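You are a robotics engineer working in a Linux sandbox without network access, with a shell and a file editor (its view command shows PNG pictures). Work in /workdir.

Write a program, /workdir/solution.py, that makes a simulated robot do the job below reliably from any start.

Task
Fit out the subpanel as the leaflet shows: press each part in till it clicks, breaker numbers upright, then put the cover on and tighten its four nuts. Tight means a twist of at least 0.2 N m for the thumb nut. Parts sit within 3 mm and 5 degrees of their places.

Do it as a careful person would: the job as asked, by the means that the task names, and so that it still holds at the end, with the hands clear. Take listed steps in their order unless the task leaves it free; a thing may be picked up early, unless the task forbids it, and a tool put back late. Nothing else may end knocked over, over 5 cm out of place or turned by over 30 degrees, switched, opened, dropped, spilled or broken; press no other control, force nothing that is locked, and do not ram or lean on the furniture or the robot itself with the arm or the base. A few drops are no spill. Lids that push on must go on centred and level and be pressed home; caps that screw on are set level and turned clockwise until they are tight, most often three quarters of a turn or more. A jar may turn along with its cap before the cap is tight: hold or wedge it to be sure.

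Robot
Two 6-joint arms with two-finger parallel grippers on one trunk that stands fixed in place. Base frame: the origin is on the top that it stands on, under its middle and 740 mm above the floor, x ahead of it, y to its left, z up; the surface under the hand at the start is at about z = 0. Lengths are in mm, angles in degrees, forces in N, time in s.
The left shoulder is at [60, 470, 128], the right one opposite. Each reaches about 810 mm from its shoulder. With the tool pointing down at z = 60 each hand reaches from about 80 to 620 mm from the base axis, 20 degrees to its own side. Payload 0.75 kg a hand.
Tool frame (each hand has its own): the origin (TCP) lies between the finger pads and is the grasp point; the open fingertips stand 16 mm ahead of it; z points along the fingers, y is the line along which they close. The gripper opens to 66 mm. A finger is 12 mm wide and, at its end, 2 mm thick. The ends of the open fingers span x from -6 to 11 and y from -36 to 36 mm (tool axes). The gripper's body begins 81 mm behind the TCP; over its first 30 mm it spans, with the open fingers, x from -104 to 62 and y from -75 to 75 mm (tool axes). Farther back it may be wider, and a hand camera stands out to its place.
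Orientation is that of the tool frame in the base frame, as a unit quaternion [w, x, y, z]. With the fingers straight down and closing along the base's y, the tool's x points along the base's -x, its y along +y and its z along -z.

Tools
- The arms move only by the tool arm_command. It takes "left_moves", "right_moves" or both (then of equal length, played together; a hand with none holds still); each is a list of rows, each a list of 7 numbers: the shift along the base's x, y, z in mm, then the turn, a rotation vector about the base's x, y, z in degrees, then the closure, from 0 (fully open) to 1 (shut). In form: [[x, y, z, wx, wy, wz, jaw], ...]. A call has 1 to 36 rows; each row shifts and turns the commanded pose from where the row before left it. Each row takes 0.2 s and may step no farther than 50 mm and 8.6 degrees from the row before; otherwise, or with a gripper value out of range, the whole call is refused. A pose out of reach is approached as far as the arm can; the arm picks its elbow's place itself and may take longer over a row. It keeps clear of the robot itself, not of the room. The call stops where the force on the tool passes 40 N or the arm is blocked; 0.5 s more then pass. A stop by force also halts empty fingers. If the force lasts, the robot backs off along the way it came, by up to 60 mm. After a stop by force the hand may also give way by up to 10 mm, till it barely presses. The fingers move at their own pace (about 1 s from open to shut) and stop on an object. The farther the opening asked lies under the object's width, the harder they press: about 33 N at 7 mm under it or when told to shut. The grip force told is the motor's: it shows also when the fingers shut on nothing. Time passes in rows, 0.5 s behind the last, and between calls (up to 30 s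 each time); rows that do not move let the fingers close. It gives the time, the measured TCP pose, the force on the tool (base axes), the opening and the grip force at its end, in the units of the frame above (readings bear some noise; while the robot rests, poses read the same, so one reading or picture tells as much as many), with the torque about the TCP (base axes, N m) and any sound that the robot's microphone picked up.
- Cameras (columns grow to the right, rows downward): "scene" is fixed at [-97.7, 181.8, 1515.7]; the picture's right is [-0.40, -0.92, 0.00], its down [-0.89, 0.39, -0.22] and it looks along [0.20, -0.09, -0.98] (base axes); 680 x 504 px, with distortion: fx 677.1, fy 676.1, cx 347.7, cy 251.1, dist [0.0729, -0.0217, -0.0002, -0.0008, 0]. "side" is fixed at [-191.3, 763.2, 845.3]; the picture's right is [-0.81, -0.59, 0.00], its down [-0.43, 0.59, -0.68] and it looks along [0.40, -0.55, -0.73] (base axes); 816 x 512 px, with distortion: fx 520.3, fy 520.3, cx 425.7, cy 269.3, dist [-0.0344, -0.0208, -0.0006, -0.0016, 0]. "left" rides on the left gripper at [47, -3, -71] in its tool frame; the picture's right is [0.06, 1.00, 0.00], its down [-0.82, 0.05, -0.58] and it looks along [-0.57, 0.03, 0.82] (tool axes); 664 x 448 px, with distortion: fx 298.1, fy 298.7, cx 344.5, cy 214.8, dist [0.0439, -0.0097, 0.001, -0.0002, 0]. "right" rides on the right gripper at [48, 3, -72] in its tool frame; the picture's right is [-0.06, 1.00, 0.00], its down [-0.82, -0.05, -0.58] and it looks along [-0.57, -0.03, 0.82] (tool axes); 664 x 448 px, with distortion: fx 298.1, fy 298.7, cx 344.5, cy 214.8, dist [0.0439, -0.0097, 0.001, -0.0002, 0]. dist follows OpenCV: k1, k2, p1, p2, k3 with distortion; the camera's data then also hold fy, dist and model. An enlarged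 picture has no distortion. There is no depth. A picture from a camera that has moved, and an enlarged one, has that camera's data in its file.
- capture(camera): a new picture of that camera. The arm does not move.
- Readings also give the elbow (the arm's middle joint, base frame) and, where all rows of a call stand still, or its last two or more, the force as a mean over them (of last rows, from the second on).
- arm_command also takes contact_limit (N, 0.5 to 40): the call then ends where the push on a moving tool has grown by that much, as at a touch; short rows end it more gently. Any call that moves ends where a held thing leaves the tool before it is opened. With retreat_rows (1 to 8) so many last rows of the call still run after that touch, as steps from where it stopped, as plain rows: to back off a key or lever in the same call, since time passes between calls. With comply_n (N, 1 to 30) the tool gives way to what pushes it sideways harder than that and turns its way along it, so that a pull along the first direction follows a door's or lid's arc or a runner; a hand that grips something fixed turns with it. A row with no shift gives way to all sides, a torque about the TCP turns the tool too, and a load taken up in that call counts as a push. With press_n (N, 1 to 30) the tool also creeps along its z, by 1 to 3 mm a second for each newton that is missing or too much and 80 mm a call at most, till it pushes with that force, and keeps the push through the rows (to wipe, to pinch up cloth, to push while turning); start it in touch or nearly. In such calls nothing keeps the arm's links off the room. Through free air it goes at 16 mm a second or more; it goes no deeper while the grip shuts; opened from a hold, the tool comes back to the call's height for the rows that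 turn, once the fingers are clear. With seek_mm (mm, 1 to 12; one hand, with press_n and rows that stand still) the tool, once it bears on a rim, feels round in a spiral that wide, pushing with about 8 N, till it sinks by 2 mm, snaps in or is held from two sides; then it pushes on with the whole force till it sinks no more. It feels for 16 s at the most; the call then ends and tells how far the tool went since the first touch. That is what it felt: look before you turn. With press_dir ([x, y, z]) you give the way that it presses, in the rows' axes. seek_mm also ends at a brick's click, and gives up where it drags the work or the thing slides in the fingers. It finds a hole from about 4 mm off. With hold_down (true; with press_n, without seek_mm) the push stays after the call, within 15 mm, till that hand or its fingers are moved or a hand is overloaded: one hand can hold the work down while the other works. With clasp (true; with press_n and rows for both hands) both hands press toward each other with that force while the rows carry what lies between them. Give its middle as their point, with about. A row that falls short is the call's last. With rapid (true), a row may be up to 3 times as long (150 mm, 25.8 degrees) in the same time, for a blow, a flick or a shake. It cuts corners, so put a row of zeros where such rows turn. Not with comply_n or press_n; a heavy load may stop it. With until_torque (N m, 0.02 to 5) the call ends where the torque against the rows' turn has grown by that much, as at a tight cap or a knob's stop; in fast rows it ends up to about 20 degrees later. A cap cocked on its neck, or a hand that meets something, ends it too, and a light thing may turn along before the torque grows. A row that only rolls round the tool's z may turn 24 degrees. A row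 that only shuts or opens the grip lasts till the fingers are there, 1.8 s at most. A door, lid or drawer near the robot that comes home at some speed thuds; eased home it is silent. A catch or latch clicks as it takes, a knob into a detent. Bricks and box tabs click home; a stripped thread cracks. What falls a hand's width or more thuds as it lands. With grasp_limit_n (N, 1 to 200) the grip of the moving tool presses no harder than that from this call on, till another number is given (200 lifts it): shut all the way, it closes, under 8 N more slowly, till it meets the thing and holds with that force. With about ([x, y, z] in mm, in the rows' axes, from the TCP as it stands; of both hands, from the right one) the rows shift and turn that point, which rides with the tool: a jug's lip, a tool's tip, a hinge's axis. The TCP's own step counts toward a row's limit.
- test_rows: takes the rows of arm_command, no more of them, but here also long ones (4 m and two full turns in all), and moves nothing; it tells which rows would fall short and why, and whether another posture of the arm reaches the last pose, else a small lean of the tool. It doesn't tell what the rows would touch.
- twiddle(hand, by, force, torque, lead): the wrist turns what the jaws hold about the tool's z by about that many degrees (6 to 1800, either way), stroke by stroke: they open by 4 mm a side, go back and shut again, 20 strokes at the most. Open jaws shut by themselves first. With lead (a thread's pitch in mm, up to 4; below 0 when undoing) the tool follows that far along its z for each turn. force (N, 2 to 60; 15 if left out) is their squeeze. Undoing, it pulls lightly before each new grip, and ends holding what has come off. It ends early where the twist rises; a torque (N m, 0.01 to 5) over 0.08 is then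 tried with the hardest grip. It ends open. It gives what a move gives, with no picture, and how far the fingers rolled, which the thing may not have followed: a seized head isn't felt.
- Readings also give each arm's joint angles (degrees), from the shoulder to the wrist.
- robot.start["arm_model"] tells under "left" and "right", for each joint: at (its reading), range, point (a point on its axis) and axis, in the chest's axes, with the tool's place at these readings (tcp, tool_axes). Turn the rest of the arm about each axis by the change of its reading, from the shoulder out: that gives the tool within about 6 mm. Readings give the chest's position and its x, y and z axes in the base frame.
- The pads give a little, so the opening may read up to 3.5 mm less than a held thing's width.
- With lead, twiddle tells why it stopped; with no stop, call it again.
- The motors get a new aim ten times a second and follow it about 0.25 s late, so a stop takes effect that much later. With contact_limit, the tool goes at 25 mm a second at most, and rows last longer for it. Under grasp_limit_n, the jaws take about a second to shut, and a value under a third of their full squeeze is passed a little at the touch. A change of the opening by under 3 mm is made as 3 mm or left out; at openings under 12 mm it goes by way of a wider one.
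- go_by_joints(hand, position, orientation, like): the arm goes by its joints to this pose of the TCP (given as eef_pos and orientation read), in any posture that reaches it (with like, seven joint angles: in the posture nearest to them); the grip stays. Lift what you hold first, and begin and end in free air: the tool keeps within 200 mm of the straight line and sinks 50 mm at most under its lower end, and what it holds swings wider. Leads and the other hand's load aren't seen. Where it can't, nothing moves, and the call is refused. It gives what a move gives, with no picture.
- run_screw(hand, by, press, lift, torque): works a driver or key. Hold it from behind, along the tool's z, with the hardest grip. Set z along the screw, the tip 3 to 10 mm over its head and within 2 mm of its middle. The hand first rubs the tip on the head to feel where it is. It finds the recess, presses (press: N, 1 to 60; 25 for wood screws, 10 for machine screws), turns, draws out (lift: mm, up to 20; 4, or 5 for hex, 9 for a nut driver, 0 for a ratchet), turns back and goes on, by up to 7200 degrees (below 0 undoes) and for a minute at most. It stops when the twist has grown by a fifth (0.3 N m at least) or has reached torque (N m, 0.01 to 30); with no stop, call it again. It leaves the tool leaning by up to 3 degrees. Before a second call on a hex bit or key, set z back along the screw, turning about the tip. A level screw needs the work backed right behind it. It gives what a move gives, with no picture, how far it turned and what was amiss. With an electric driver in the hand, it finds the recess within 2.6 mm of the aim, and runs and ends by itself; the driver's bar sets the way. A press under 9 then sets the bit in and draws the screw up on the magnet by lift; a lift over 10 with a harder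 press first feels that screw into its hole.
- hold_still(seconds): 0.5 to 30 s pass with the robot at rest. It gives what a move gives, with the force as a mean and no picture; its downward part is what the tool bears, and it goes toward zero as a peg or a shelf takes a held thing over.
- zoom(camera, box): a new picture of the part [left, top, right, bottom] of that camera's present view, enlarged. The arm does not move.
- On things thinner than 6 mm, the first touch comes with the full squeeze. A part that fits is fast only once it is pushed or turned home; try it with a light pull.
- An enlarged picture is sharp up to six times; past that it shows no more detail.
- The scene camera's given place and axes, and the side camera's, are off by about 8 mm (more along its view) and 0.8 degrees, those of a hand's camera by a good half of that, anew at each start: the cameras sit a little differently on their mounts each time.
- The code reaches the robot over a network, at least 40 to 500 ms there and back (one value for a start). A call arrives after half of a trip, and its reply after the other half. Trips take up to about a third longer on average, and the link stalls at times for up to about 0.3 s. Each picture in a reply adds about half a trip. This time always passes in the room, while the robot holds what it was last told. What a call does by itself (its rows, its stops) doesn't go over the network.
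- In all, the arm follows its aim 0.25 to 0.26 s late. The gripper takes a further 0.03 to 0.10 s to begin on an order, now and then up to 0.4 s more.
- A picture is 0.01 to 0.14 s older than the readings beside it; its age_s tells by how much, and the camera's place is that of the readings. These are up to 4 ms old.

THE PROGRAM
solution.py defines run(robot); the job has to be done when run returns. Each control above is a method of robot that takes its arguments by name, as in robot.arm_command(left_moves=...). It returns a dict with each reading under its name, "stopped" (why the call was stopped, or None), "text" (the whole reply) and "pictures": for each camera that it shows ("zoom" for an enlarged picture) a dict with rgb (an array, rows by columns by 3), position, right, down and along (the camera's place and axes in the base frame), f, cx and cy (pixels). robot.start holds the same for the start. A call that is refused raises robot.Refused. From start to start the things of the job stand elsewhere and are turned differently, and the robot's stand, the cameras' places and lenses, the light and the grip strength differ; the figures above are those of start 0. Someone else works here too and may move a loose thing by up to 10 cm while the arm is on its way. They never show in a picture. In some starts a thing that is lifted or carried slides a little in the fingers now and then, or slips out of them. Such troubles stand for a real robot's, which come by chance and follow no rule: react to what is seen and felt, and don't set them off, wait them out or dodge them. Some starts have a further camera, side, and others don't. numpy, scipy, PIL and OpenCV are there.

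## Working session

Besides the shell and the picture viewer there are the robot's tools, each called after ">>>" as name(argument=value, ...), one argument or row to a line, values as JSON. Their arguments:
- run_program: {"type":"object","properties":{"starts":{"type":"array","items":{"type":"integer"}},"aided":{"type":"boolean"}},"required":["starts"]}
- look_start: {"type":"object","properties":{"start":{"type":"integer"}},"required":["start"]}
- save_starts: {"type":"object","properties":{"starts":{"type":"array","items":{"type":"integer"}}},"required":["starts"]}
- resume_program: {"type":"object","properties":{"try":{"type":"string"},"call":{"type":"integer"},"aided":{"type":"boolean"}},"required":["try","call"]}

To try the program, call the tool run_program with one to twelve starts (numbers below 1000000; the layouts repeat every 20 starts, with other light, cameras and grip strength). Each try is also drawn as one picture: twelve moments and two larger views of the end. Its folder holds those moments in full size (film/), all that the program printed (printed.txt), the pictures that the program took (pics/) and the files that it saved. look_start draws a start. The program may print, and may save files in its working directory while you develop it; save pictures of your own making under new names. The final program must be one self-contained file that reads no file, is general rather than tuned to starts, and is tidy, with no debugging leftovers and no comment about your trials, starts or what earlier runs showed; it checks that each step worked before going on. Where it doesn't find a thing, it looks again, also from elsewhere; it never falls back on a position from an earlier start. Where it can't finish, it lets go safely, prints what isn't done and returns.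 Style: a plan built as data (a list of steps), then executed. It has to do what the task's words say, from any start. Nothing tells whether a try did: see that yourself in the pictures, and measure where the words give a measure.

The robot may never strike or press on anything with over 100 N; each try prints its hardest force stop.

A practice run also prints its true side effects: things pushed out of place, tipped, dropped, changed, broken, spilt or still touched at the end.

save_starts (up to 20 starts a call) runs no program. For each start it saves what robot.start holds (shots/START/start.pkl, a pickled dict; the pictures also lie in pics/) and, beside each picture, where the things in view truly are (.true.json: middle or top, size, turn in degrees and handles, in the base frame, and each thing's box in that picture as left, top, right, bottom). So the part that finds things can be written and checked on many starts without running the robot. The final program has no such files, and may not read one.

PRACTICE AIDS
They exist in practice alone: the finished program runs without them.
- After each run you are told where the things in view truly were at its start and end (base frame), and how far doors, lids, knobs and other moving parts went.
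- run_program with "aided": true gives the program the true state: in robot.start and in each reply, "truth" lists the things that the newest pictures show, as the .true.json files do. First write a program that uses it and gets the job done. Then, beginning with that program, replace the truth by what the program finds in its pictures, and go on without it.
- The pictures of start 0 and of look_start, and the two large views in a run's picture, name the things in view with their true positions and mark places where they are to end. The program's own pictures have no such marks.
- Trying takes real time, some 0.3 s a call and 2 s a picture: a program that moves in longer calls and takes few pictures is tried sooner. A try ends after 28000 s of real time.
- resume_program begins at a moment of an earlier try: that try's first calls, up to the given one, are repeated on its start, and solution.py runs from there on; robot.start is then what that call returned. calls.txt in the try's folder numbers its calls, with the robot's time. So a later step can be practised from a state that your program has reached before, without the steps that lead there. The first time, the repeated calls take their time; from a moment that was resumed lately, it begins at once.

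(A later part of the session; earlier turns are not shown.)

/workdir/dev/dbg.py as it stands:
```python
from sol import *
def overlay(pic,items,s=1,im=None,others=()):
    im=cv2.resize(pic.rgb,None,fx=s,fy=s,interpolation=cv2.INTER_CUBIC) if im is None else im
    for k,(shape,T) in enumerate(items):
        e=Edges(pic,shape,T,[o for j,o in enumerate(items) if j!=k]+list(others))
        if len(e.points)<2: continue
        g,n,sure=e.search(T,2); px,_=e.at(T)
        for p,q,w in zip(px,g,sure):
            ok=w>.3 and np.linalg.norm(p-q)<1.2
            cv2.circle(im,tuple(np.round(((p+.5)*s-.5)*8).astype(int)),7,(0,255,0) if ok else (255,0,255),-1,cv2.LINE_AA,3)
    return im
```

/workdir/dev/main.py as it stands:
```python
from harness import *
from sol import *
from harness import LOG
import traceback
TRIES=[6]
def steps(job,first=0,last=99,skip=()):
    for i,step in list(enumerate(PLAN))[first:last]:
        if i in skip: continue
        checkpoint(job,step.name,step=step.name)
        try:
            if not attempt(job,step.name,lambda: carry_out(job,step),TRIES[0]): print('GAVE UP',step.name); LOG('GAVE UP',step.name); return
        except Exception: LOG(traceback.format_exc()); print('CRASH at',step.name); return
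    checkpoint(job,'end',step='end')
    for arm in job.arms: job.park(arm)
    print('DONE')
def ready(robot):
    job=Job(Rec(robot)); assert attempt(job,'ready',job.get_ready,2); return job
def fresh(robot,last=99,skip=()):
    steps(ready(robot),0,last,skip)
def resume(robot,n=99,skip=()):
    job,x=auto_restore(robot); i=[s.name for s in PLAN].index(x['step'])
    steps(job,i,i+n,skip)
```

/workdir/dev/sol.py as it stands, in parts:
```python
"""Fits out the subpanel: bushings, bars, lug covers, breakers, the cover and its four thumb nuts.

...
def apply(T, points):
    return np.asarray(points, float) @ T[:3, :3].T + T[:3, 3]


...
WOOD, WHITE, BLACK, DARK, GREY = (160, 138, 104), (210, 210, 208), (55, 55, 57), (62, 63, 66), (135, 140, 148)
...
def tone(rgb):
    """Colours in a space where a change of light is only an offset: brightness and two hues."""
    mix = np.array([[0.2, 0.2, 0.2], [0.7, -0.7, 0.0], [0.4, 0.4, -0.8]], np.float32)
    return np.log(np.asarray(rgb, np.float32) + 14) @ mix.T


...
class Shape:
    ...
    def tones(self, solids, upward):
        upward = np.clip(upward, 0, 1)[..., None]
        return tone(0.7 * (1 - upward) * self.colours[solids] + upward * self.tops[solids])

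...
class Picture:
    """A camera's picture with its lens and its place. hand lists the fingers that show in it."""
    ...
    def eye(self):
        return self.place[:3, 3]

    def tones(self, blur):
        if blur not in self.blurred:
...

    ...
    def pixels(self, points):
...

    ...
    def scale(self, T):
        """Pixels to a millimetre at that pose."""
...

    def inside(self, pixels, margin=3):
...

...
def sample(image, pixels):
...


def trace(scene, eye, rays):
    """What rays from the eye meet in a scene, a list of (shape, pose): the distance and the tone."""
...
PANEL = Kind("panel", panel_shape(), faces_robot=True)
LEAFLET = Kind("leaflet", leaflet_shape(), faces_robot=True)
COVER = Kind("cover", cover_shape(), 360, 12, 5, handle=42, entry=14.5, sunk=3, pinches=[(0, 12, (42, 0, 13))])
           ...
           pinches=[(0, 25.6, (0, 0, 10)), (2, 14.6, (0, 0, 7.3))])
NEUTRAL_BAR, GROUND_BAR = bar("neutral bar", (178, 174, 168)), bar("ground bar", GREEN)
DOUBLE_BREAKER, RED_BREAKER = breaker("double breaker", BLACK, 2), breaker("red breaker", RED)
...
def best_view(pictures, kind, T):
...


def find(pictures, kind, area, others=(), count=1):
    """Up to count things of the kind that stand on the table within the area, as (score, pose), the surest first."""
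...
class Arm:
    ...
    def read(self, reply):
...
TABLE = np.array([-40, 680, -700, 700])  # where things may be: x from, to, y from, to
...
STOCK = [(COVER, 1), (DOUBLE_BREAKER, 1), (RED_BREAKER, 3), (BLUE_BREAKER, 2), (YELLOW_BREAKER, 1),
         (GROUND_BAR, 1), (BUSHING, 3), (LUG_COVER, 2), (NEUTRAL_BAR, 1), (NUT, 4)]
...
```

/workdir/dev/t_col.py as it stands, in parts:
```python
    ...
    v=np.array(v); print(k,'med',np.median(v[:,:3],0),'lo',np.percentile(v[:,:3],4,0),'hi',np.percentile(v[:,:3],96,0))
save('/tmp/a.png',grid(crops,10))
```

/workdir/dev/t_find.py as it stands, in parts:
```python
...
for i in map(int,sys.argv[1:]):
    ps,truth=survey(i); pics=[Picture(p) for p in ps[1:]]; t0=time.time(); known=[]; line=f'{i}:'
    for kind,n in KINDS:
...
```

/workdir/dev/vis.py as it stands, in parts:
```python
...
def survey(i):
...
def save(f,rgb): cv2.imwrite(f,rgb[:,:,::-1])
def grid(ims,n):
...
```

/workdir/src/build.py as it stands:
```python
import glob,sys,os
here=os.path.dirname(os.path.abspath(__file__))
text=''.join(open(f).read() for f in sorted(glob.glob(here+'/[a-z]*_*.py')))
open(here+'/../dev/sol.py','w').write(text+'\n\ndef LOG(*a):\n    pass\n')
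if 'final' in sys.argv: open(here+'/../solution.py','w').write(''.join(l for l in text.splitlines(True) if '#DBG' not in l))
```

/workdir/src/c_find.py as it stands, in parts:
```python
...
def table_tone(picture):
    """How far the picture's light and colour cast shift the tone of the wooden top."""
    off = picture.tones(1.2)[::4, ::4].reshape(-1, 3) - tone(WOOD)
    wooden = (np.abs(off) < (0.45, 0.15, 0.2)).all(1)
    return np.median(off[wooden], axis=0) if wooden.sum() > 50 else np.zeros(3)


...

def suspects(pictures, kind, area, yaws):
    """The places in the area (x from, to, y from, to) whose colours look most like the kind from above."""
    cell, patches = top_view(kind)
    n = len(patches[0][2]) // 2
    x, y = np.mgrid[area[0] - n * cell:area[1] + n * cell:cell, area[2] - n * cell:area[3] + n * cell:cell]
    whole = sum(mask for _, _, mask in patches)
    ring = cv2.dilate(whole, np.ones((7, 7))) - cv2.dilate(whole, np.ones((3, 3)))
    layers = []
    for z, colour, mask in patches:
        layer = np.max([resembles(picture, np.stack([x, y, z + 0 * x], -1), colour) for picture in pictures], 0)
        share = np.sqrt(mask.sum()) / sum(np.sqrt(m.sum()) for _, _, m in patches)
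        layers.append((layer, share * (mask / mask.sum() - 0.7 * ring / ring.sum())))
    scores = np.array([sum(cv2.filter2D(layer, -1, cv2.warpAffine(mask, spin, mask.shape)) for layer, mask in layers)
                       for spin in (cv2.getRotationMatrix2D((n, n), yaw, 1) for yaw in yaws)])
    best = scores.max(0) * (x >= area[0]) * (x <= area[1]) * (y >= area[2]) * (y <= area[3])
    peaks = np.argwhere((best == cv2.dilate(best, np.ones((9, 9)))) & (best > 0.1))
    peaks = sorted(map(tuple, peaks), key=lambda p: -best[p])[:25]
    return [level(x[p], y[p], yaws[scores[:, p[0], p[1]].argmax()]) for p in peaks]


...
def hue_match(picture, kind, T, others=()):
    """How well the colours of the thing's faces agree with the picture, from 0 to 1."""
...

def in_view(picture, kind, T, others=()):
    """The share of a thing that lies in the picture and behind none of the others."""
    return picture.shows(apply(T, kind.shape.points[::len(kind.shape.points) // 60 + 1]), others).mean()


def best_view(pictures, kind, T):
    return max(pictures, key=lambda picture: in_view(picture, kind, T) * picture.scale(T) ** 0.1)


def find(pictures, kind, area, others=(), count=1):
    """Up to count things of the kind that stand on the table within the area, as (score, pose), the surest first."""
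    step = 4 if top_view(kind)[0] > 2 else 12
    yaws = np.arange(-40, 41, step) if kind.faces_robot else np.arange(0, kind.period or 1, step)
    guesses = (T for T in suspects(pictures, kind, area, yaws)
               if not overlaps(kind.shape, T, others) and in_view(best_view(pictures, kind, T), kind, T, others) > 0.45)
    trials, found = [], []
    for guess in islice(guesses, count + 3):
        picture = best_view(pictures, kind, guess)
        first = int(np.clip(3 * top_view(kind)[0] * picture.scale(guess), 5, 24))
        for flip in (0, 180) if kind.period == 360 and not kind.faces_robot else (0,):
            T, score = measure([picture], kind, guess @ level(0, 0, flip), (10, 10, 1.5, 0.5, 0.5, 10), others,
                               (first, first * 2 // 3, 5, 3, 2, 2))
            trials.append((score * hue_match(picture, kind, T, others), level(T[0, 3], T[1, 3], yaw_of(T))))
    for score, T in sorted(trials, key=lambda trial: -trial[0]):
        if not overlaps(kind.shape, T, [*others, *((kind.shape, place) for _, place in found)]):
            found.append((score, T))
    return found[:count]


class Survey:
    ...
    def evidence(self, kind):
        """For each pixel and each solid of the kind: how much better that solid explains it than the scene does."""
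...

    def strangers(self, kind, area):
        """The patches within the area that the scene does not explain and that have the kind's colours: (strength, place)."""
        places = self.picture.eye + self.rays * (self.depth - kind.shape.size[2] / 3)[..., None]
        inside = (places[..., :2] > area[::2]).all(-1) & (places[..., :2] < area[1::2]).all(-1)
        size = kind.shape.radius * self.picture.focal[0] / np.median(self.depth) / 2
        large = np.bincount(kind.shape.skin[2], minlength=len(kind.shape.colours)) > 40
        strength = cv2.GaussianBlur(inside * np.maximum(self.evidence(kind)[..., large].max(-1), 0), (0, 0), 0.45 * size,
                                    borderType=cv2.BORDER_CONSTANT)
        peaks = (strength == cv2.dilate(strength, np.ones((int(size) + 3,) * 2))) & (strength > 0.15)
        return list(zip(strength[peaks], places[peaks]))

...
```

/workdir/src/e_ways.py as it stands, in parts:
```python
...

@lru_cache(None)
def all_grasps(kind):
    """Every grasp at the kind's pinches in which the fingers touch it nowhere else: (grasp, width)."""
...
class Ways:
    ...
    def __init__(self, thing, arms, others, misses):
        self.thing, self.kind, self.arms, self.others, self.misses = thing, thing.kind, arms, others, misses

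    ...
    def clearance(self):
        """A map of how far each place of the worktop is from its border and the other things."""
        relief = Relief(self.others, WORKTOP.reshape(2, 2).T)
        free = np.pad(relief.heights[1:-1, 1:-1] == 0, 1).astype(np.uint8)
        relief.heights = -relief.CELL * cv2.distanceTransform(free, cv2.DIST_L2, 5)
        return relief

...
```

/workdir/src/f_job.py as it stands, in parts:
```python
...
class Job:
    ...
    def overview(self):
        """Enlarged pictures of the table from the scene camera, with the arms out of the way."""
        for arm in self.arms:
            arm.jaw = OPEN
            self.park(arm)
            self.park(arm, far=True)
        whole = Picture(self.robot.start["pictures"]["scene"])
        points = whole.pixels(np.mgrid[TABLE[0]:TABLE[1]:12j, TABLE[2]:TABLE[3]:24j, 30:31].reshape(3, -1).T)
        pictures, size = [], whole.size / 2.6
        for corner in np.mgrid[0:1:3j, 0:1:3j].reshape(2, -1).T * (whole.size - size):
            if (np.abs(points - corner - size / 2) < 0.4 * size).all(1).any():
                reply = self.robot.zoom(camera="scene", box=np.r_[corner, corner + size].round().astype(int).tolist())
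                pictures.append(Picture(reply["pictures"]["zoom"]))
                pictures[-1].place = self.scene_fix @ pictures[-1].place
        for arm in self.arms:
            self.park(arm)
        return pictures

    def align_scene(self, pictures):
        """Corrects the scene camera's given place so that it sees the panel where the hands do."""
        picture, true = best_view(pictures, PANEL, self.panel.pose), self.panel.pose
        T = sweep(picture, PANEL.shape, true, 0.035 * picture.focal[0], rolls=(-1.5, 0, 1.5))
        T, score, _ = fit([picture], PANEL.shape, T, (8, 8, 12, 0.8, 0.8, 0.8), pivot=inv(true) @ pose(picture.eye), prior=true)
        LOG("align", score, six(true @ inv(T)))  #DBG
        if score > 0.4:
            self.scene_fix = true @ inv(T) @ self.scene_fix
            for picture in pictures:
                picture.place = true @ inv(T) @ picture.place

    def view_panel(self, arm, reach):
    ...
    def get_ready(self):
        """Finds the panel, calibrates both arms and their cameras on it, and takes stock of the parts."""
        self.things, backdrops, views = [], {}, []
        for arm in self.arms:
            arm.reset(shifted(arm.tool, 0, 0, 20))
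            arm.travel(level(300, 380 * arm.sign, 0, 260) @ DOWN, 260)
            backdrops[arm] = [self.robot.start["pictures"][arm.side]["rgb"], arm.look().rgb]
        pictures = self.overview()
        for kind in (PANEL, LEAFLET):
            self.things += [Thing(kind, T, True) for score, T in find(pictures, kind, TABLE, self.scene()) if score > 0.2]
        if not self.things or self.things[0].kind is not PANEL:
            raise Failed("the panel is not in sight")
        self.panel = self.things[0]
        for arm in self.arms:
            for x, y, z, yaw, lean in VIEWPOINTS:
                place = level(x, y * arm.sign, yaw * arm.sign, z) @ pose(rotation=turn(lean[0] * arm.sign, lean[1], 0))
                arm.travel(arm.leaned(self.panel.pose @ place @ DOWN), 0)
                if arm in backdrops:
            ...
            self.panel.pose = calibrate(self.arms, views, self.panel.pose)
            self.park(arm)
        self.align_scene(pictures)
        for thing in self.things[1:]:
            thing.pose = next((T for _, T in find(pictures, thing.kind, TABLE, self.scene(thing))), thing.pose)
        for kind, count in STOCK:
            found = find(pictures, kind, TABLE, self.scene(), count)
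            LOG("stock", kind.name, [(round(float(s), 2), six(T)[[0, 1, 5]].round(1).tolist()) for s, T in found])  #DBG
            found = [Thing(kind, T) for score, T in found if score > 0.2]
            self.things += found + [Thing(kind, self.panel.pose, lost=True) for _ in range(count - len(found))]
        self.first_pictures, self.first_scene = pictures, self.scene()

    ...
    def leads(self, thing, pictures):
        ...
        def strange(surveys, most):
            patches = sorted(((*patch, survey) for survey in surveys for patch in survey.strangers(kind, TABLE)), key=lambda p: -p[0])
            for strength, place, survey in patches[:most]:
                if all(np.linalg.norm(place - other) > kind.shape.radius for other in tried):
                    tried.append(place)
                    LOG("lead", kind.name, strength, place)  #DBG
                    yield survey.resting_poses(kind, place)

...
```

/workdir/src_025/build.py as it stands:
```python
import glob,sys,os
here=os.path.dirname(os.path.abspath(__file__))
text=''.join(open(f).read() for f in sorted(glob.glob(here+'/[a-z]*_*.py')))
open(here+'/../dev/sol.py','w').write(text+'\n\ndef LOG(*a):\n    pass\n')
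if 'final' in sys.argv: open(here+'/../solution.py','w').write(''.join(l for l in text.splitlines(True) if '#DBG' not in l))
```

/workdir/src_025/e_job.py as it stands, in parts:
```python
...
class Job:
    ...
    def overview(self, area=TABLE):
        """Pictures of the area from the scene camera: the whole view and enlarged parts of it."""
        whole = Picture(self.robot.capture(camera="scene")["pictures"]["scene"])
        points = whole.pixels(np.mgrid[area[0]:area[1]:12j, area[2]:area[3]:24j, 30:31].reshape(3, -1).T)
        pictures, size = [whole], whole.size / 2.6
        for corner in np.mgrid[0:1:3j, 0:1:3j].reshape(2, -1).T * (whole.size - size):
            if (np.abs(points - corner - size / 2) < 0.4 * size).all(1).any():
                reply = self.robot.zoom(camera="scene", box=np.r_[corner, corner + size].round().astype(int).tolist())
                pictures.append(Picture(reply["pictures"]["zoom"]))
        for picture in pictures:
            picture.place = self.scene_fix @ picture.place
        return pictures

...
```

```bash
        e=Edges(pic,shape,T,[o for j,o in enumerate(items) if j!=k]+list(others))
        if len(e.points)<2: continue
        g,n,sure=e.search(T,2); px,_=e.at(T)
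        for p,q,w in zip(px,g,sure):
            ok=w>.3 and np.linalg.norm(p-q)<1.2
            cv2.circle(im,tuple(np.round(((p+.5)*s-.5)*8).astype(int)),7,(0,255,0) if ok else (255,0,255),-1,cv2.LINE_AA,3)
    return im
''')
EOF
export OMP_NUM_THREADS=1; (python t_find.py 0 1 2 3 4 5 6 7 8 9 > /tmp/f1.txt 2>&1 &  python t_find.py 10 11 12 13 14 15 16 17 18 19 > /tmp/f2.txt 2>&1; wait); cat /tmp/f1.txt /tmp/f2.txt
```

```text
0: panel[77|6] leafle[3|2] cover[20X|2] double[72|20] redbre[77 75 75|2] bluebr[87 79|3] yellow[65|2] ground[58|10] bushin[93 93 89|20] lugcov[82 75|37] neutra[78|32] thumbn[82 82 80 75|6] 33
1: panel[57|8] leafle[91|2] cover[87|3] double[81|34] redbre[81 79 73|5] bluebr[91 89|6] yellow[78|4] ground[65|9] bushin[95 94 94|17] lugcov[86 84|32] neutra[63] thumbn[79 70 69 64|4] 28
2: panel[77|2] leafle[3|1] cover[92|9] double[56|10] redbre[75 68 6X|1] bluebr[89 4X|3] yellow[1X|0] ground[69|19] bushin[94 94 94|18] lugcov[86 85|28] neutra[66|22] thumbn[77 76 76 67|11] 25
3: panel[71|4] leafle[92|9] cover[87|13] double[52|10] redbre[88 73 62|3] bluebr[81 69|3] yellow[57|5] ground[58|7] bushin[92 92 91|19] lugcov[82 82|33] neutra[59] thumbn[84 83 78 74|3] 22
4: panel[66|3] leafle[79|1] cover[24X|20] double[65|29] redbre[90 89 81|5] bluebr[90 86|4] yellow[83|2] ground[66|10] bushin[82 80 80|16] lugcov[82 81|31] neutra[69|35] thumbn[75 69 66 62|9] 25
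5: panel[64|4] leafle[8|2] cover[22X|12] double[81|12] redbre[90 82 79|2] bluebr[90 90|6] yellow[83|14] ground[70|6] bushin[95 95 94|18] lugcov[77 71|29] neutra[27|25] thumbn[77 74 9 6|5] 24
6: panel[81|1] leafle[37|2] cover[12X|11] double[65|19] redbre[79 75 69|0] bluebr[82 4X|4] yellow[87|1] ground[59|17] bushin[35 34X 20X|14] lugcov[81 75|7] neutra[78|38] thumbn[75 11 11 9|7] 25
7: panel[64|6] leafle[91|4] cover[90|3] double[65|8] redbre[71 60 57|5] bluebr[60 59|9] yellow[56|2] ground[26|11] bushin[77 71 69|15] lugcov[64 60|39] neutra[42|23] thumbn[75 73 68 64|7] 27
8: panel[68|1] leafle[92|12] cover[87|2] double[85|20] redbre[90 85 83|1] bluebr[95 88|3] yellow[75|9] ground[56|5] bushin[94 93 92|16] lugcov[90 88|28] neutra[74] thumbn[78 78 78 77|10] 24
9: panel[82|4] leafle[30|7] cover[5X|3] double[67|5] redbre[76 75 60|1] bluebr[87 83|7] yellow[72|10] ground[67|5] bushin[94 94 90|21] lugcov[83 81|35] neutra[21X] thumbn[79 74 69 65|16] 26
10: panel[84|10] leafle[83|2] cover[89|1] double[82|19] redbre[81 70 61|15] bluebr[66 61|6] yellow[48|2] ground[50|3] bushin[91 89 86|13] lugcov[82 76|33] neutra[61] thumbn[70 69 67 66|10] 32
11: panel[51|5] leafle[95|13] cover[83|6] double[35R-6|11] redbre[60 51 43|1] bluebr[58 57|3] yellow[45|0] ground[48|10] bushin[76 73 56] lugcov[92 81|32] neutra[61] thumbn[75 74 70 61|10] 27
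12: panel[57|3] leafle[2|2] cover[24X|17] double[70|7] redbre[87 75 56|2] bluebr[87 77|2] yellow[76|12] ground[64|11] bushin[91 91 87|25] lugcov[89 85|34] neutra[64|32] thumbn[77 73 72 70|6] 24
13: panel[62|4] leafle[83|5] cover[22X|17] double[57|18] redbre[80 72 66|3] bluebr[70 64|5] yellow[59|2] ground[43|8] bushin[93 90 90|16] lugcov[90 85|34] neutra[33] thumbn[71 66 60 59|11] 23
14: panel[54|3] leafle[91|28] cover[88|2] double[65|12] redbre[71 59 53|0] bluebr[61 53|8] yellow[49|0] ground[41|12] bushin[75 72 72] lugcov[78 74|31] neutra[59|25] thumbn[71 69 65 62|10] 24
15: panel[79|6] leafle[76|2] cover[88|2] double[89|8] redbre[78 72 70|9] bluebr[90 87|4] yellow[54|2] ground[59|15] bushin[89 89 89|19] lugcov[87 83|45] neutra[79|10] thumbn[84 71 71 68|10] 22
16: panel[64|4] leafle[90|20] cover[93|2] double[49|12] redbre[84 75 72|2] bluebr[76 69|2] yellow[60|1] ground[60|9] bushin[90 89 86|19] lugcov[88 79|33] neutra[74] thumbn[78 74 73 67|11] 26
17: panel[57|4] leafle[30|2] cover[18X|4] double[67|14] redbre[82 80 70|2] bluebr[77 70|4] yellow[58|7] ground[62|21] bushin[92 91 87|20] lugcov[71 67|32] neutra[67|23] thumbn[77 69 67 63|8] 26
18: panel[58|5] leafle[93|8] cover[85|15] double[60|14] redbre[71 66 62|4] bluebr[78 67|4] yellow[49|3] ground[38|14] bushin[76 71 69|15] lugcov[77 72|31] neutra[64] thumbn[73 73 72 69|9] 25
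19: panel[71|6] leafle[71|2] cover[89|7] double[81|24] redbre[75 62 55|6] bluebr[81 69|3] yellow[52|7] ground[45|13] bushin[92 92 92] lugcov[91 89|33] neutra[61] thumbn[79 78 75 71|9] 25
```

```bash
cd /workdir; python - <<'EOF'
s=open('src/f_job.py').read()
s=s.replace('''"""Enlarged pictures of the table from the scene camera, with the arms out of the way."""''','''"""The scene camera's whole view and enlarged parts of it, with the arms out of the way."""''')
s=s.replace('''Picture(self.robot.start["pictures"]["scene"])''','''Picture(self.robot.capture(camera="scene")["pictures"]["scene"])''').replace("pictures, size = [], whole.size / 2.6","pictures, size = [whole], whole.size / 2.6")
s=s.replace('''                pictures[-1].place = self.scene_fix @ pictures[-1].place
''','''        for picture in pictures:
            picture.place = self.scene_fix @ picture.place
''')
open('src/f_job.py','w').write(s)
EOF
python src/build.py; cd dev; sed -i 's/for p in ps\[1:\]/for p in ps/' t_find.py; export OMP_NUM_THREADS=1; (python t_find.py 0 1 2 3 4 5 6 7 8 9 > /tmp/f1.txt 2>&1 &  python t_find.py 10 11 12 13 14 15 16 17 18 19 > /tmp/f2.txt 2>&1; wait); cat /tmp/f1.txt /tmp/f2.txt
```

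```text
0: panel[77|5] leafle[93|30] cover[81|1] double[75|20] redbre[77 75 75|2] bluebr[79 78|5] yellow[65|9] ground[58|11] bushin[93 93 86|20] lugcov[88 88|37] neutra[78] thumbn[82 82 80 75|4] 22
1: panel[57|9] leafle[79|23] cover[90|2] double[81|32] redbre[82 79 73|7] bluebr[91 89|6] yellow[62|2] ground[65|9] bushin[95 94 93|16] lugcov[86 84|43] neutra[64X|63] thumbn[79 70 69 64|5] 23
2: panel[66|4] leafle[95|12] cover[89|2] double[56|19] redbre[75 75 71|6] bluebr[83 76|3] yellow[67|1] ground[55|13] bushin[94 94 93|25] lugcov[86 85|28] neutra[76] thumbn[77 76 76 67|11] 21
3: panel[71|5] leafle[93|18] cover[83|3] double[76|22] redbre[73 72 62|3] bluebr[81 69|2] yellow[58|5] ground[58|7] bushin[92 92 91|18] lugcov[82 82|33] neutra[59] thumbn[84 83 78 74|5] 38
4: panel[66|6] leafle[66|29] cover[81|1] double[81|29] redbre[78 76 74|5] bluebr[70 70|2] yellow[83|3] ground[66|14] bushin[82 80 80|22] lugcov[83 82|31] neutra[58|24] thumbn[75 69 65 62|5] 40
5: panel[64|7] leafle[78|44] cover[80|2] double[81|43] redbre[90 82 79|7] bluebr[90 78|6] yellow[83|18] ground[70|8] bushin[95 95 94|24] lugcov[77 71|30] neutra[60] thumbn[77 77 74 71|9] 40
6: panel[81|5] leafle[37|27] cover[78|1] double[66|32] redbre[79 75 69|1] bluebr[71 69|4] yellow[61|1] ground[59|17] bushin[83 34 34|18] lugcov[81 53X|28] neutra[78|5] thumbn[84 81 79 75|8] 54
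7: panel[64|7] leafle[92|8] cover[89|3] double[66|30] redbre[60 57 53|15] bluebr[59 51|9] yellow[56|1] ground[26|11] bushin[77 71 69|18] lugcov[67 60|39] neutra[42|23] thumbn[75 73 68 64|14] 44
8: panel[68|3] leafle[86|16] cover[73|9] double[85|20] redbre[90 80 79|2] bluebr[95 88|3] yellow[75|9] ground[43|7] bushin[94 93 92|24] lugcov[90 88|34] neutra[67] thumbn[83 78 78 77|14] 45
9: panel[70|6] leafle[89|42] cover[77|1] double[67|26] redbre[76 75 71|1] bluebr[83 68|7] yellow[72|10] ground[67|11] bushin[94 94 90] lugcov[86 81|35] neutra[77] thumbn[79 74 69 65|16] 43
10: panel[84|10] leafle[86|15] cover[89|2] double[82|25] redbre[81 70 61|15] bluebr[72 61|5] yellow[48|20] ground[50|3] bushin[91 89 86|13] lugcov[87 76|30] neutra[61] thumbn[70 69 67 66|12] 22
11: panel[56|4] leafle[94|10] cover[85|2] double[70|37] redbre[60 51 43|0] bluebr[57 57|3] yellow[45|0] ground[48|10] bushin[82 76 73|11] lugcov[92 81|32] neutra[61] thumbn[75 74 70 60|9] 22
12: panel[61|7] leafle[81|37] cover[89|7] double[70|14] redbre[87 75 69|4] bluebr[87 77|2] yellow[67|12] ground[54|11] bushin[91 91 87|28] lugcov[89 85|47] neutra[79|49] thumbn[81 77 72 70|4] 22
13: panel[62|8] leafle[94|28] cover[76|1] double[76|30] redbre[80 68 59|2] bluebr[73 70|5] yellow[59|2] ground[43|13] bushin[93 90 90|16] lugcov[90 85|34] neutra[33|4] thumbn[71 66 66 60|11] 37
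14: panel[58|4] leafle[73|20] cover[88|4] double[82|18] redbre[63 59 53|0] bluebr[60 53|0] yellow[49|0] ground[50X|44] bushin[75 72 72] lugcov[78 74|31] neutra[59|47] thumbn[71 69 65 64|10] 41
15: panel[75|3] leafle[85|16] cover[86|2] double[89|8] redbre[78 73 70|3] bluebr[76 68|4] yellow[54|2] ground[53|15] bushin[89 89 89|19] lugcov[87 83|45] neutra[79|10] thumbn[87 71 71 68|10] 39
16: panel[64|6] leafle[95|34] cover[90|9] double[50|21] redbre[84 75 72|2] bluebr[61 53|3] yellow[60|18] ground[45|9] bushin[90 89 86|19] lugcov[88 79|33] neutra[74|18] thumbn[78 74 73 67|11] 50
17: panel[57|6] leafle[57|30] cover[82|3] double[67|29] redbre[82 70 65|2] bluebr[73 64|1] yellow[58|7] ground[45|18] bushin[92 91 87|33] lugcov[71 67|32] neutra[58|28] thumbn[77 69 67 63|7] 43
18: panel[58|6] leafle[93|9] cover[88|13] double[60|30] redbre[66 64 62|2] bluebr[67 61|3] yellow[49|2] ground[41|14] bushin[76 71 69|16] lugcov[77 72|31] neutra[64] thumbn[73 73 72 69|9] 47
19: panel[61|6] leafle[71|12] cover[87|5] double[84|24] redbre[64 62 55|5] bluebr[81 69|5] yellow[52|7] ground[45|14] bushin[92 92 92|26] lugcov[85 73|34] neutra[77] thumbn[79 78 75 71|10] 47
```

```bash
cd /workdir/dev; cat > t_false.py <<'EOF'
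import sys
from vis import survey,save,grid
from sol import *
from dbg import overlay
KINDS=[(PANEL,1),(LEAFLET,1)]+STOCK
ims=[]
for i,names in [(1,['neutral bar']),(14,['ground bar','neutral bar']),(6,['lug cover','bushing']),(12,['neutral bar']),(7,['ground bar','neutral bar']),(13,['neutral bar'])]:
    ps,truth=survey(i); pics=[Picture(p) for p in ps]; known=[]
    for kind,n in KINDS:
        f=find(pics,kind,TABLE,known,n+1)
        if kind.name in names:
            for s,T in f[max(n-2,0):n+1]:
                p=best_view(pics,kind,T); k=int(round(3.5/p.scale(T))); im=overlay(p,[(kind.shape,T)],k); c=(p.pixels(T[:3,3]+(0,0,12))*k).astype(int)+150
                im=cv2.copyMakeBorder(im,150,150,150,150,0)[c[1]-130:c[1]+130,c[0]-130:c[0]+130].copy(); cv2.putText(im,f'{i} {kind.name} {s:.2f} x{k}',(3,14),0,.5,(255,0,0),2); ims.append(im)
        known+=[(kind.shape,T) for s,T in f[:n]]
save('/tmp/a.png',grid(ims,6))
EOF
python t_false.py
```

```text
(no output)
```

View /tmp/a.png

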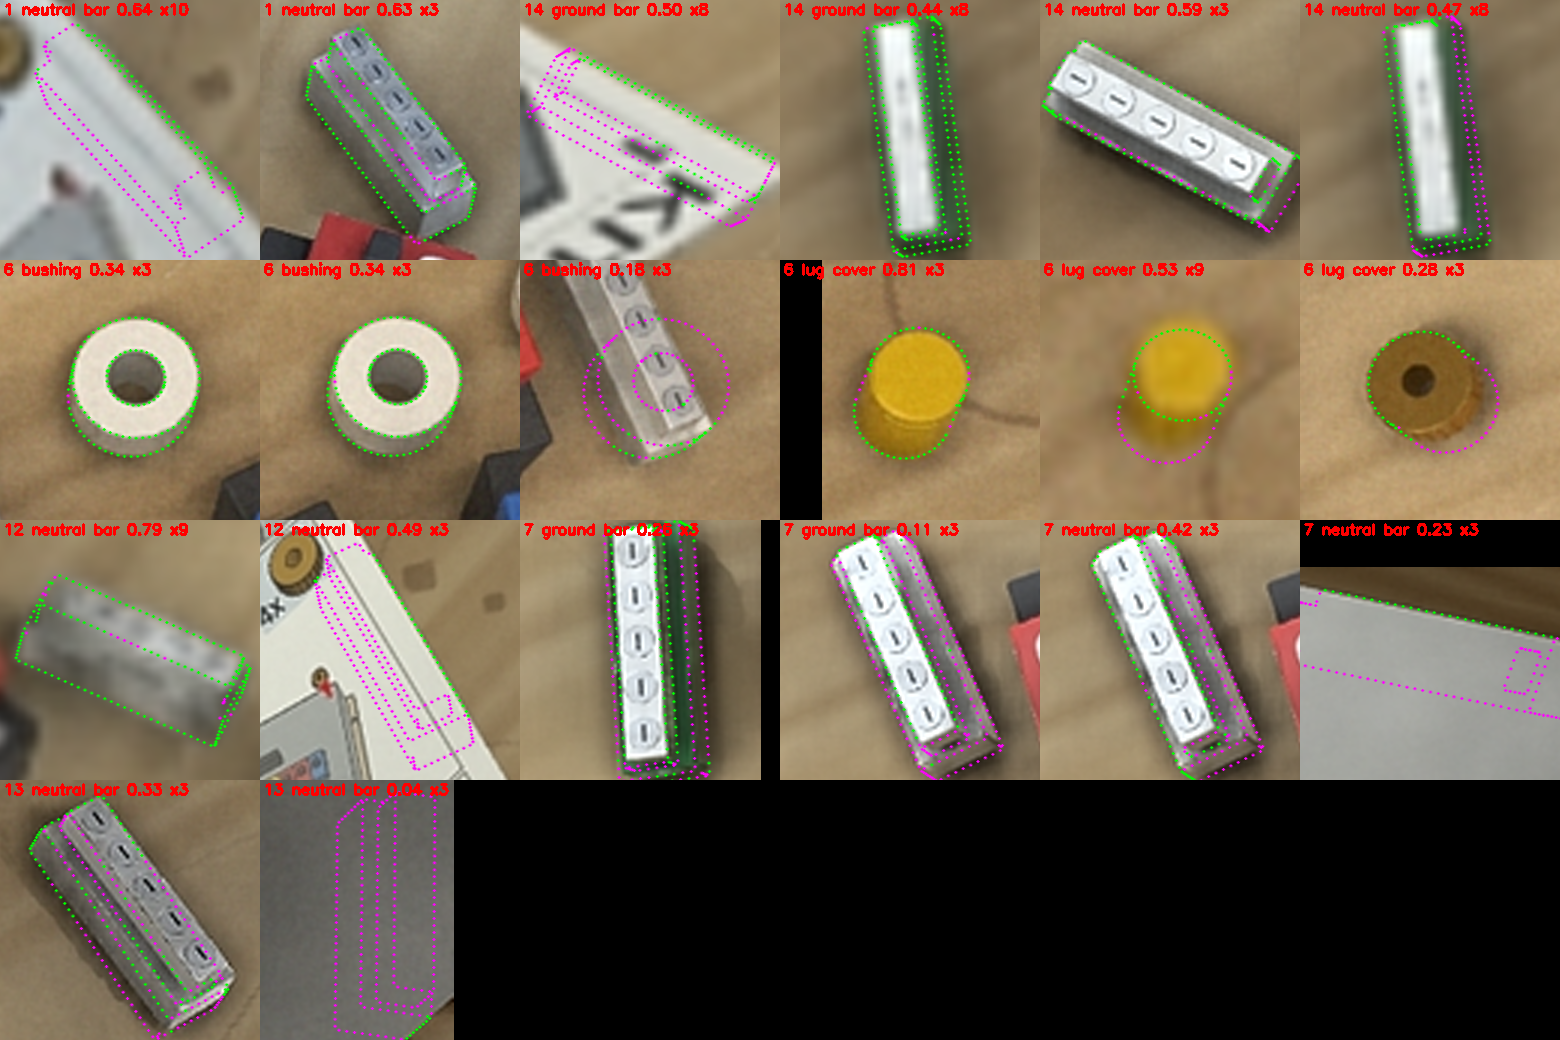

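```bash
cd /workdir; python - <<'EOF'
s=open('src/c_find.py').read()
s=s.replace('''@lru_cache(None)
def top_view''','''TABLE = np.array([[-40, -700], [680, 700]])  # the corners of the area where things may be
WORKTOP = np.array([[50, -510], [560, 600]])  # and of that where they may be put


def within(area, points):
    return ((points[..., :2] >= area[0]) & (points[..., :2] <= area[1])).all(-1)


@lru_cache(None)
def top_view''')
s=s.replace('''    off = picture.tones(1.2)[::4, ::4].reshape(-1, 3) - tone(WOOD)
    wooden = (np.abs(off) < (0.45, 0.15, 0.2)).all(1)
''','''    off = picture.tones(1.2)[::6, ::6] - tone(WOOD)
    rays = picture.rays(np.indices(off.shape[:2])[::-1].transpose(1, 2, 0) * 6.0)
    wooden = (np.abs(off) < (0.45, 0.15, 0.2)).all(-1) & within(WORKTOP, picture.eye - rays * picture.eye[2] / rays[..., 2:])
''')
s=s.replace('''def suspects(pictures, kind, area, yaws):
    """The places in the area (x from, to, y from, to) whose colours look most like the kind from above."""''','''def suspects(pictures, kind, yaws):
    """The places on the table whose colours look most like the kind from above."""''')
s=s.replace("x, y = np.mgrid[area[0] - n * cell:area[1] + n * cell:cell, area[2] - n * cell:area[3] + n * cell:cell]","x, y = np.meshgrid(*(np.arange(low - n * cell, high + n * cell, cell) for low, high in TABLE.T), indexing=\"ij\")")
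s=s.replace("best = scores.max(0) * (x >= area[0]) * (x <= area[1]) * (y >= area[2]) * (y <= area[3])","best = scores.max(0) * within(TABLE, np.dstack([x, y]))")
s=s.replace("picture.scale(T) ** 0.1)","picture.scale(T) ** 0.4)")
s=s.replace('''def in_view(''','''def on_wood(picture, kind, T, others):
    """The share of a thing's surroundings in the picture that looks like the table, or like one of the others."""
    outline, scale = cv2.convexHull(picture.pixels(apply(T, kind.shape.points)).astype(np.float32))[:, 0], picture.scale(T)
    outward = np.array([(np.cos(a), np.sin(a)) for a in np.radians(range(0, 360, 10))])
    ring = outline[(outward @ outline.T).argmax(1)] + 7 * scale * outward
    ring = ring[picture.inside(ring) & np.isinf(trace(others, picture.eye, picture.rays(ring))[0])]
    yellowness = (sample(picture.tones(1.2), ring) - table_tone(picture) - tone(WOOD))[:, 2] if len(ring) else np.zeros(1)
    return np.mean(np.abs(yellowness) < 0.12)


def in_view(''')
s=s.replace('''def find(pictures, kind, area, others=(), count=1):
    """Up to count things of the kind that stand on the table within the area, as''','''def find(pictures, kind, others=(), count=1):
    """Up to count things of the kind that stand on the table, as''').replace("suspects(pictures, kind, area, yaws)","suspects(pictures, kind, yaws)")
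s=s.replace('''            trials.append((score * hue_match(picture, kind, T, others), level''','''            score *= 1 if kind.faces_robot or kind is COVER else min(1.2 * on_wood(picture, kind, T, others), 1) ** 2
            trials.append((score * hue_match(picture, kind, T, others), level''')
s=s.replace('''    def strangers(self, kind, area):
        """The patches within the area that''','''    def strangers(self, kind):
        """The patches on the table that''').replace('''        inside = (places[..., :2] > area[::2]).all(-1) & (places[..., :2] < area[1::2]).all(-1)
''','').replace("cv2.GaussianBlur(inside * np.maximum(self.evidence(kind)[..., large].max(-1), 0), (0, 0), 0.45 * size,\n                                    borderType=cv2.BORDER_CONSTANT)","within(TABLE, places) * np.maximum(self.evidence(kind)[..., large].max(-1), 0)\n        strength = cv2.GaussianBlur(strength, (0, 0), 0.45 * size, borderType=cv2.BORDER_CONSTANT)")
open('src/c_find.py','w').write(s)
s=open('src/e_ways.py').read()
s=s[:s.index('TABLE = ')]+s[s.index('TILTS = '):]
s=s.replace("WORKTOP.reshape(2, 2).T","WORKTOP")
open('src/e_ways.py','w').write(s)
s=open('src/f_job.py').read()
s=s.replace("kind, TABLE, self","kind, self").replace("strangers(kind, TABLE)","strangers(kind)")
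s=s.replace("whole.pixels(np.mgrid[TABLE[0]:TABLE[1]:12j, TABLE[2]:TABLE[3]:24j, 30:31].reshape(3, -1).T)","whole.pixels(np.array([(x, y, 30) for x, y in product(*np.linspace(*TABLE, 20).T)]))")
open('src/f_job.py','w').write(s)
EOF
python src/build.py; cd dev; sed -i 's/kind,TABLE,known/kind,known/' t_find.py t_false.py; export OMP_NUM_THREADS=1; (python t_find.py 0 1 2 3 4 5 6 7 8 9 > /tmp/f1.txt 2>&1 &  python t_find.py 10 11 12 13 14 15 16 17 18 19 > /tmp/f2.txt 2>&1; wait); cat /tmp/f1.txt /tmp/f2.txt
```

```text
0: panel[78|5] leafle[93|29] cover[89|1] double[76|6] redbre[76 76 75|0] bluebr[79 78|2] yellow[64|9] ground[58|4] bushin[94 93 87|21] lugcov[88 88|38] neutra[81] thumbn[82 82 80 75|0] 54
1: panel[58|9] leafle[79|8] cover[91|2] double[83|15] redbre[86 75 52|4] bluebr[88 77|6] yellow[78|3] ground[67|7] bushin[92 92 91|15] lugcov[85 84|29] neutra[66] thumbn[76 70 68 64|4] 58
2: panel[77|4] leafle[96|11] cover[90|2] double[56|10] redbre[77 75 62|5] bluebr[83 72|1] yellow[67|1] ground[56|18] bushin[95 95 94|21] lugcov[86 85|26] neutra[65] thumbn[77 76 75 67|11] 52
3: panel[72|5] leafle[95|5] cover[89|4] double[52|9] redbre[72 71 61|1] bluebr[81 69|1] yellow[57|0] ground[59|5] bushin[93 93 91|18] lugcov[82 82|33] neutra[58] thumbn[85 83 78 74|5] 46
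4: panel[66|6] leafle[85|25] cover[89|2] double[75|16] redbre[90 90 85|5] bluebr[93 86|3] yellow[83|3] ground[67|16] bushin[95 93 92|23] lugcov[86 85|30] neutra[63|0] thumbn[75 68 66 62|4] 46
5: panel[65|7] leafle[82|10] cover[89|2] double[82|27] redbre[83 80 72|0] bluebr[90 81|0] yellow[83|17] ground[70|6] bushin[96 96 95|27] lugcov[77 72|26] neutra[27|9] thumbn[72 71 69 66|4] 45
6: panel[81|5] leafle[78|25] cover[84|5] double[66|17] redbre[78 75 69|0] bluebr[73 72|1] yellow[62|0] ground[61|17] bushin[96 95 95|19] lugcov[81 75|27] neutra[79|0] thumbn[84 80 77 73|5] 47
7: panel[64|7] leafle[92|11] cover[90|3] double[65|10] redbre[59 57 53|15] bluebr[60 60|2] yellow[57|0] ground[27|11] bushin[78 72 69|19] lugcov[66 58|39] neutra[43|0] thumbn[75 73 68 64|5] 40
8: panel[69|4] leafle[91|19] cover[84|2] double[85|5] redbre[94 83 80|0] bluebr[95 88|0] yellow[74|9] ground[61|5] bushin[94 93 93|26] lugcov[90 88|27] neutra[74] thumbn[77 77 77 75|4] 42
9: panel[83|5] leafle[95|40] cover[86|8] double[67|10] redbre[76 74 70|1] bluebr[82 75|1] yellow[72|10] ground[68|13] bushin[94 94 91|16] lugcov[86 81|35] neutra[81] thumbn[79 74 69 65|6] 52
10: panel[84|10] leafle[89|22] cover[89|1] double[83|25] redbre[80 70 61|15] bluebr[66 61|2] yellow[48|5] ground[51|3] bushin[91 89 86|14] lugcov[87 76|30] neutra[61] thumbn[71 69 67 67|7] 52
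11: panel[51|5] leafle[94|10] cover[82|5] double[71|22] redbre[60 49 42|0] bluebr[57 57|2] yellow[43|0] ground[49|10] bushin[83 77 74|11] lugcov[92 81|33] neutra[63] thumbn[75 74 70 61|0] 52
12: panel[58|7] leafle[82|35] cover[91|7] double[70|8] redbre[87 75 69|3] bluebr[79 76|1] yellow[75|12] ground[56|11] bushin[91 90 87|26] lugcov[89 85|33] neutra[80|37] thumbn[76 73 70 70|7] 46
13: panel[62|8] leafle[95|28] cover[76|1] double[58|14] redbre[81 72 66|1] bluebr[74 70|2] yellow[59|1] ground[44|7] bushin[93 90 90|17] lugcov[90 85|34] neutra[35|0] thumbn[72 66 59 59|0] 50
14: panel[54|3] leafle[73|20] cover[89|2] double[64|9] redbre[63 58 52|0] bluebr[59 52|0] yellow[48|0] ground[44|12] bushin[76 72 72] lugcov[79 75|32] neutra[63|27] thumbn[71 70 65 64|4] 42
15: panel[79|4] leafle[85|16] cover[88|2] double[89|3] redbre[78 71 70|1] bluebr[90 68|1] yellow[53|7] ground[60|15] bushin[90 89 89|19] lugcov[87 83|45] neutra[80|8] thumbn[85 71 71 68|4] 49
16: panel[64|6] leafle[95|34] cover[91|7] double[51|15] redbre[86 80 72|1] bluebr[68 67|1] yellow[60|18] ground[60|9] bushin[91 89 87|19] lugcov[88 78|33] neutra[75|5] thumbn[78 74 73 67|6] 46
17: panel[58|5] leafle[57|30] cover[79|3] double[68|4] redbre[82 79 75|0] bluebr[74 70|0] yellow[57|7] ground[62|18] bushin[93 91 87|17] lugcov[71 67|32] neutra[60|4] thumbn[77 68 67 63|8] 40
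18: panel[59|6] leafle[94|9] cover[87|15] double[60|14] redbre[70 65 60|1] bluebr[77 67|1] yellow[49|1] ground[41|14] bushin[76 71 68|16] lugcov[77 72|31] neutra[65] thumbn[74 74 73 71|3] 42
19: panel[71|6] leafle[71|12] cover[89|5] double[81|5] redbre[75 62 55|3] bluebr[81 69|2] yellow[52|7] ground[45|13] bushin[92 92 92|27] lugcov[89 73|34] neutra[61] thumbn[79 79 75 71|9] 45
```

```bash
cd /workdir; sed -i 's/for score, T in found if score > 0.2\]/for score, T in found if score > 0.15]/' src/f_job.py; python src/build.py
cat > solution.py <<'EOF'
import sys; sys.path.insert(0,'/workdir/dev')
import main
def run(robot):
    main.TRIES[0]=2
    main.fresh(robot,2)
EOF
```

```text
(no output)
```

>>> run_program(
  starts=[4,11],
)

```text
start 4: the program ran to its end; ended at 220 s after 107 calls; force stops 0; side effects: none; picture: runs/026_start4/film.png
truly, at the start (base frame, mm): panel cover middle [283.0, 459.0, 13.0], turned -92.0 degrees; cable bushing middle [411.0, -95.0, 11.0], turned -90.0 degrees; cable bushing middle [344.0, -210.0, 11.0], turned -91.0 degrees; cable bushing middle [408.0, -149.0, 11.0], turned -71.0 degrees; neutral bar middle [190.0, -320.0, 13.0], turned 19.0 degrees; ground bar middle [274.0, -382.0, 13.0], turned 10.0 degrees; lug cover middle [433.0, -309.0, 12.0], turned -68.0 degrees; lug cover middle [483.0, -354.0, 12.0], turned -78.0 degrees; double breaker middle [312.0, -275.0, 35.0], turned -88.0 degrees; red breaker middle [112.0, -163.0, 35.0], turned -62.0 degrees; blue breaker middle [325.0, -157.0, 35.0], turned -100.0 degrees; yellow breaker middle [213.0, -117.0, 35.0], turned -94.0 degrees; red breaker middle [203.0, -265.0, 35.0], turned -92.0 degrees; red breaker middle [214.0, -211.0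, 35.0], turned -82.0 degrees; blue breaker middle [310.0, -101.0, 35.0], turned -80.0 degrees; thumb nut middle [526.0, 320.0, 8.0], turned -58.0 degrees
truly, at the end (base frame, mm): panel cover middle [283.0, 459.0, 13.0], turned -92.0 degrees; cable bushing middle [208.0, 175.0, 16.0], turned -180.0 degrees; cable bushing middle [344.0, -210.0, 11.0], turned -91.0 degrees; cable bushing middle [208.0, 100.0, 16.0], turned -85.0 degrees; neutral bar middle [190.0, -320.0, 13.0], turned 19.0 degrees; ground bar middle [274.0, -382.0, 13.0], turned 10.0 degrees; lug cover middle [433.0, -309.0, 12.0], turned -68.0 degrees; lug cover middle [483.0, -354.0, 12.0], turned -78.0 degrees; double breaker middle [312.0, -275.0, 35.0], turned -88.0 degrees; red breaker middle [112.0, -163.0, 35.0], turned -62.0 degrees; blue breaker middle [325.0, -157.0, 35.0], turned -100.0 degrees; yellow breaker middle [213.0, -117.0, 35.0], turned -94.0 degrees; red breaker middle [203.0, -265.0, 35.0], turned -92.0 degrees; red breaker middle [214.0, -211.0, 35.0], turned -82.0 degrees; blue breaker middle [310.0, -101.0, 35.0], turned -80.0 degrees; thumb nut middle [526.0, 320.0, 8.0], turned -58.0 degrees
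DONE

start 11: the program ran to its end; ended at 299 s after 134 calls; force stops 0; side effects: none; picture: runs/026_start11/film.png
truly, at the start (base frame, mm): panel cover middle [291.0, 440.0, 13.0], turned -84.0 degrees; cable bushing middle [385.0, -114.0, 11.0], turned -81.0 degrees; cable bushing middle [455.0, -177.0, 11.0], turned -90.0 degrees; cable bushing middle [503.0, -237.0, 11.0], turned -71.0 degrees; neutral bar middle [216.0, -371.0, 13.0], turned -2.0 degrees; ground bar middle [329.0, -364.0, 13.0], turned -25.0 degrees; lug cover middle [466.0, -318.0, 12.0], turned -87.0 degrees; lug cover middle [424.0, -326.0, 12.0], turned -93.0 degrees; double breaker middle [327.0, -261.0, 35.0], turned -121.0 degrees; red breaker middle [108.0, -184.0, 35.0], turned -54.0 degrees; blue breaker middle [306.0, -157.0, 35.0], turned -91.0 degrees; yellow breaker middle [205.0, -112.0, 35.0], turned -109.0 degrees; red breaker middle [205.0, -252.0, 35.0], turned -80.0 degrees; red breaker middle [99.0, -49.0, 35.0], turned -121.0 degrees; blue breaker middle [304.0, -103.0, 35.0], turned -91.0 degrees; thumb nut middle [460.0, 342.0, 8.0], turned -102.0 degrees
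truly, at the end (base frame, mm): panel cover middle [291.0, 440.0, 13.0], turned -84.0 degrees; cable bushing middle [208.0, 100.0, 16.0], turned -93.0 degrees; cable bushing middle [208.0, 175.0, 16.0], turned -112.0 degrees; cable bushing middle [525.0, -146.0, 11.0], turned -69.0 degrees; neutral bar middle [216.0, -371.0, 13.0], turned -2.0 degrees; ground bar middle [329.0, -364.0, 13.0], turned -25.0 degrees; lug cover middle [466.0, -318.0, 12.0], turned -87.0 degrees; lug cover middle [424.0, -326.0, 12.0], turned -93.0 degrees; double breaker middle [327.0, -261.0, 35.0], turned -121.0 degrees; red breaker middle [108.0, -184.0, 35.0], turned -54.0 degrees; blue breaker middle [306.0, -157.0, 35.0], turned -91.0 degrees; yellow breaker middle [205.0, -112.0, 35.0], turned -109.0 degrees; red breaker middle [205.0, -252.0, 35.0], turned -80.0 degrees; red breaker middle [99.0, -49.0, 35.0], turned -121.0 degrees; blue breaker middle [304.0, -103.0, 35.0], turned -91.0 degrees; thumb nut middle [460.0, 342.0, 8.0], turned -102.0 degrees
bushing 2: the fingers missed the bushing
DONE
```

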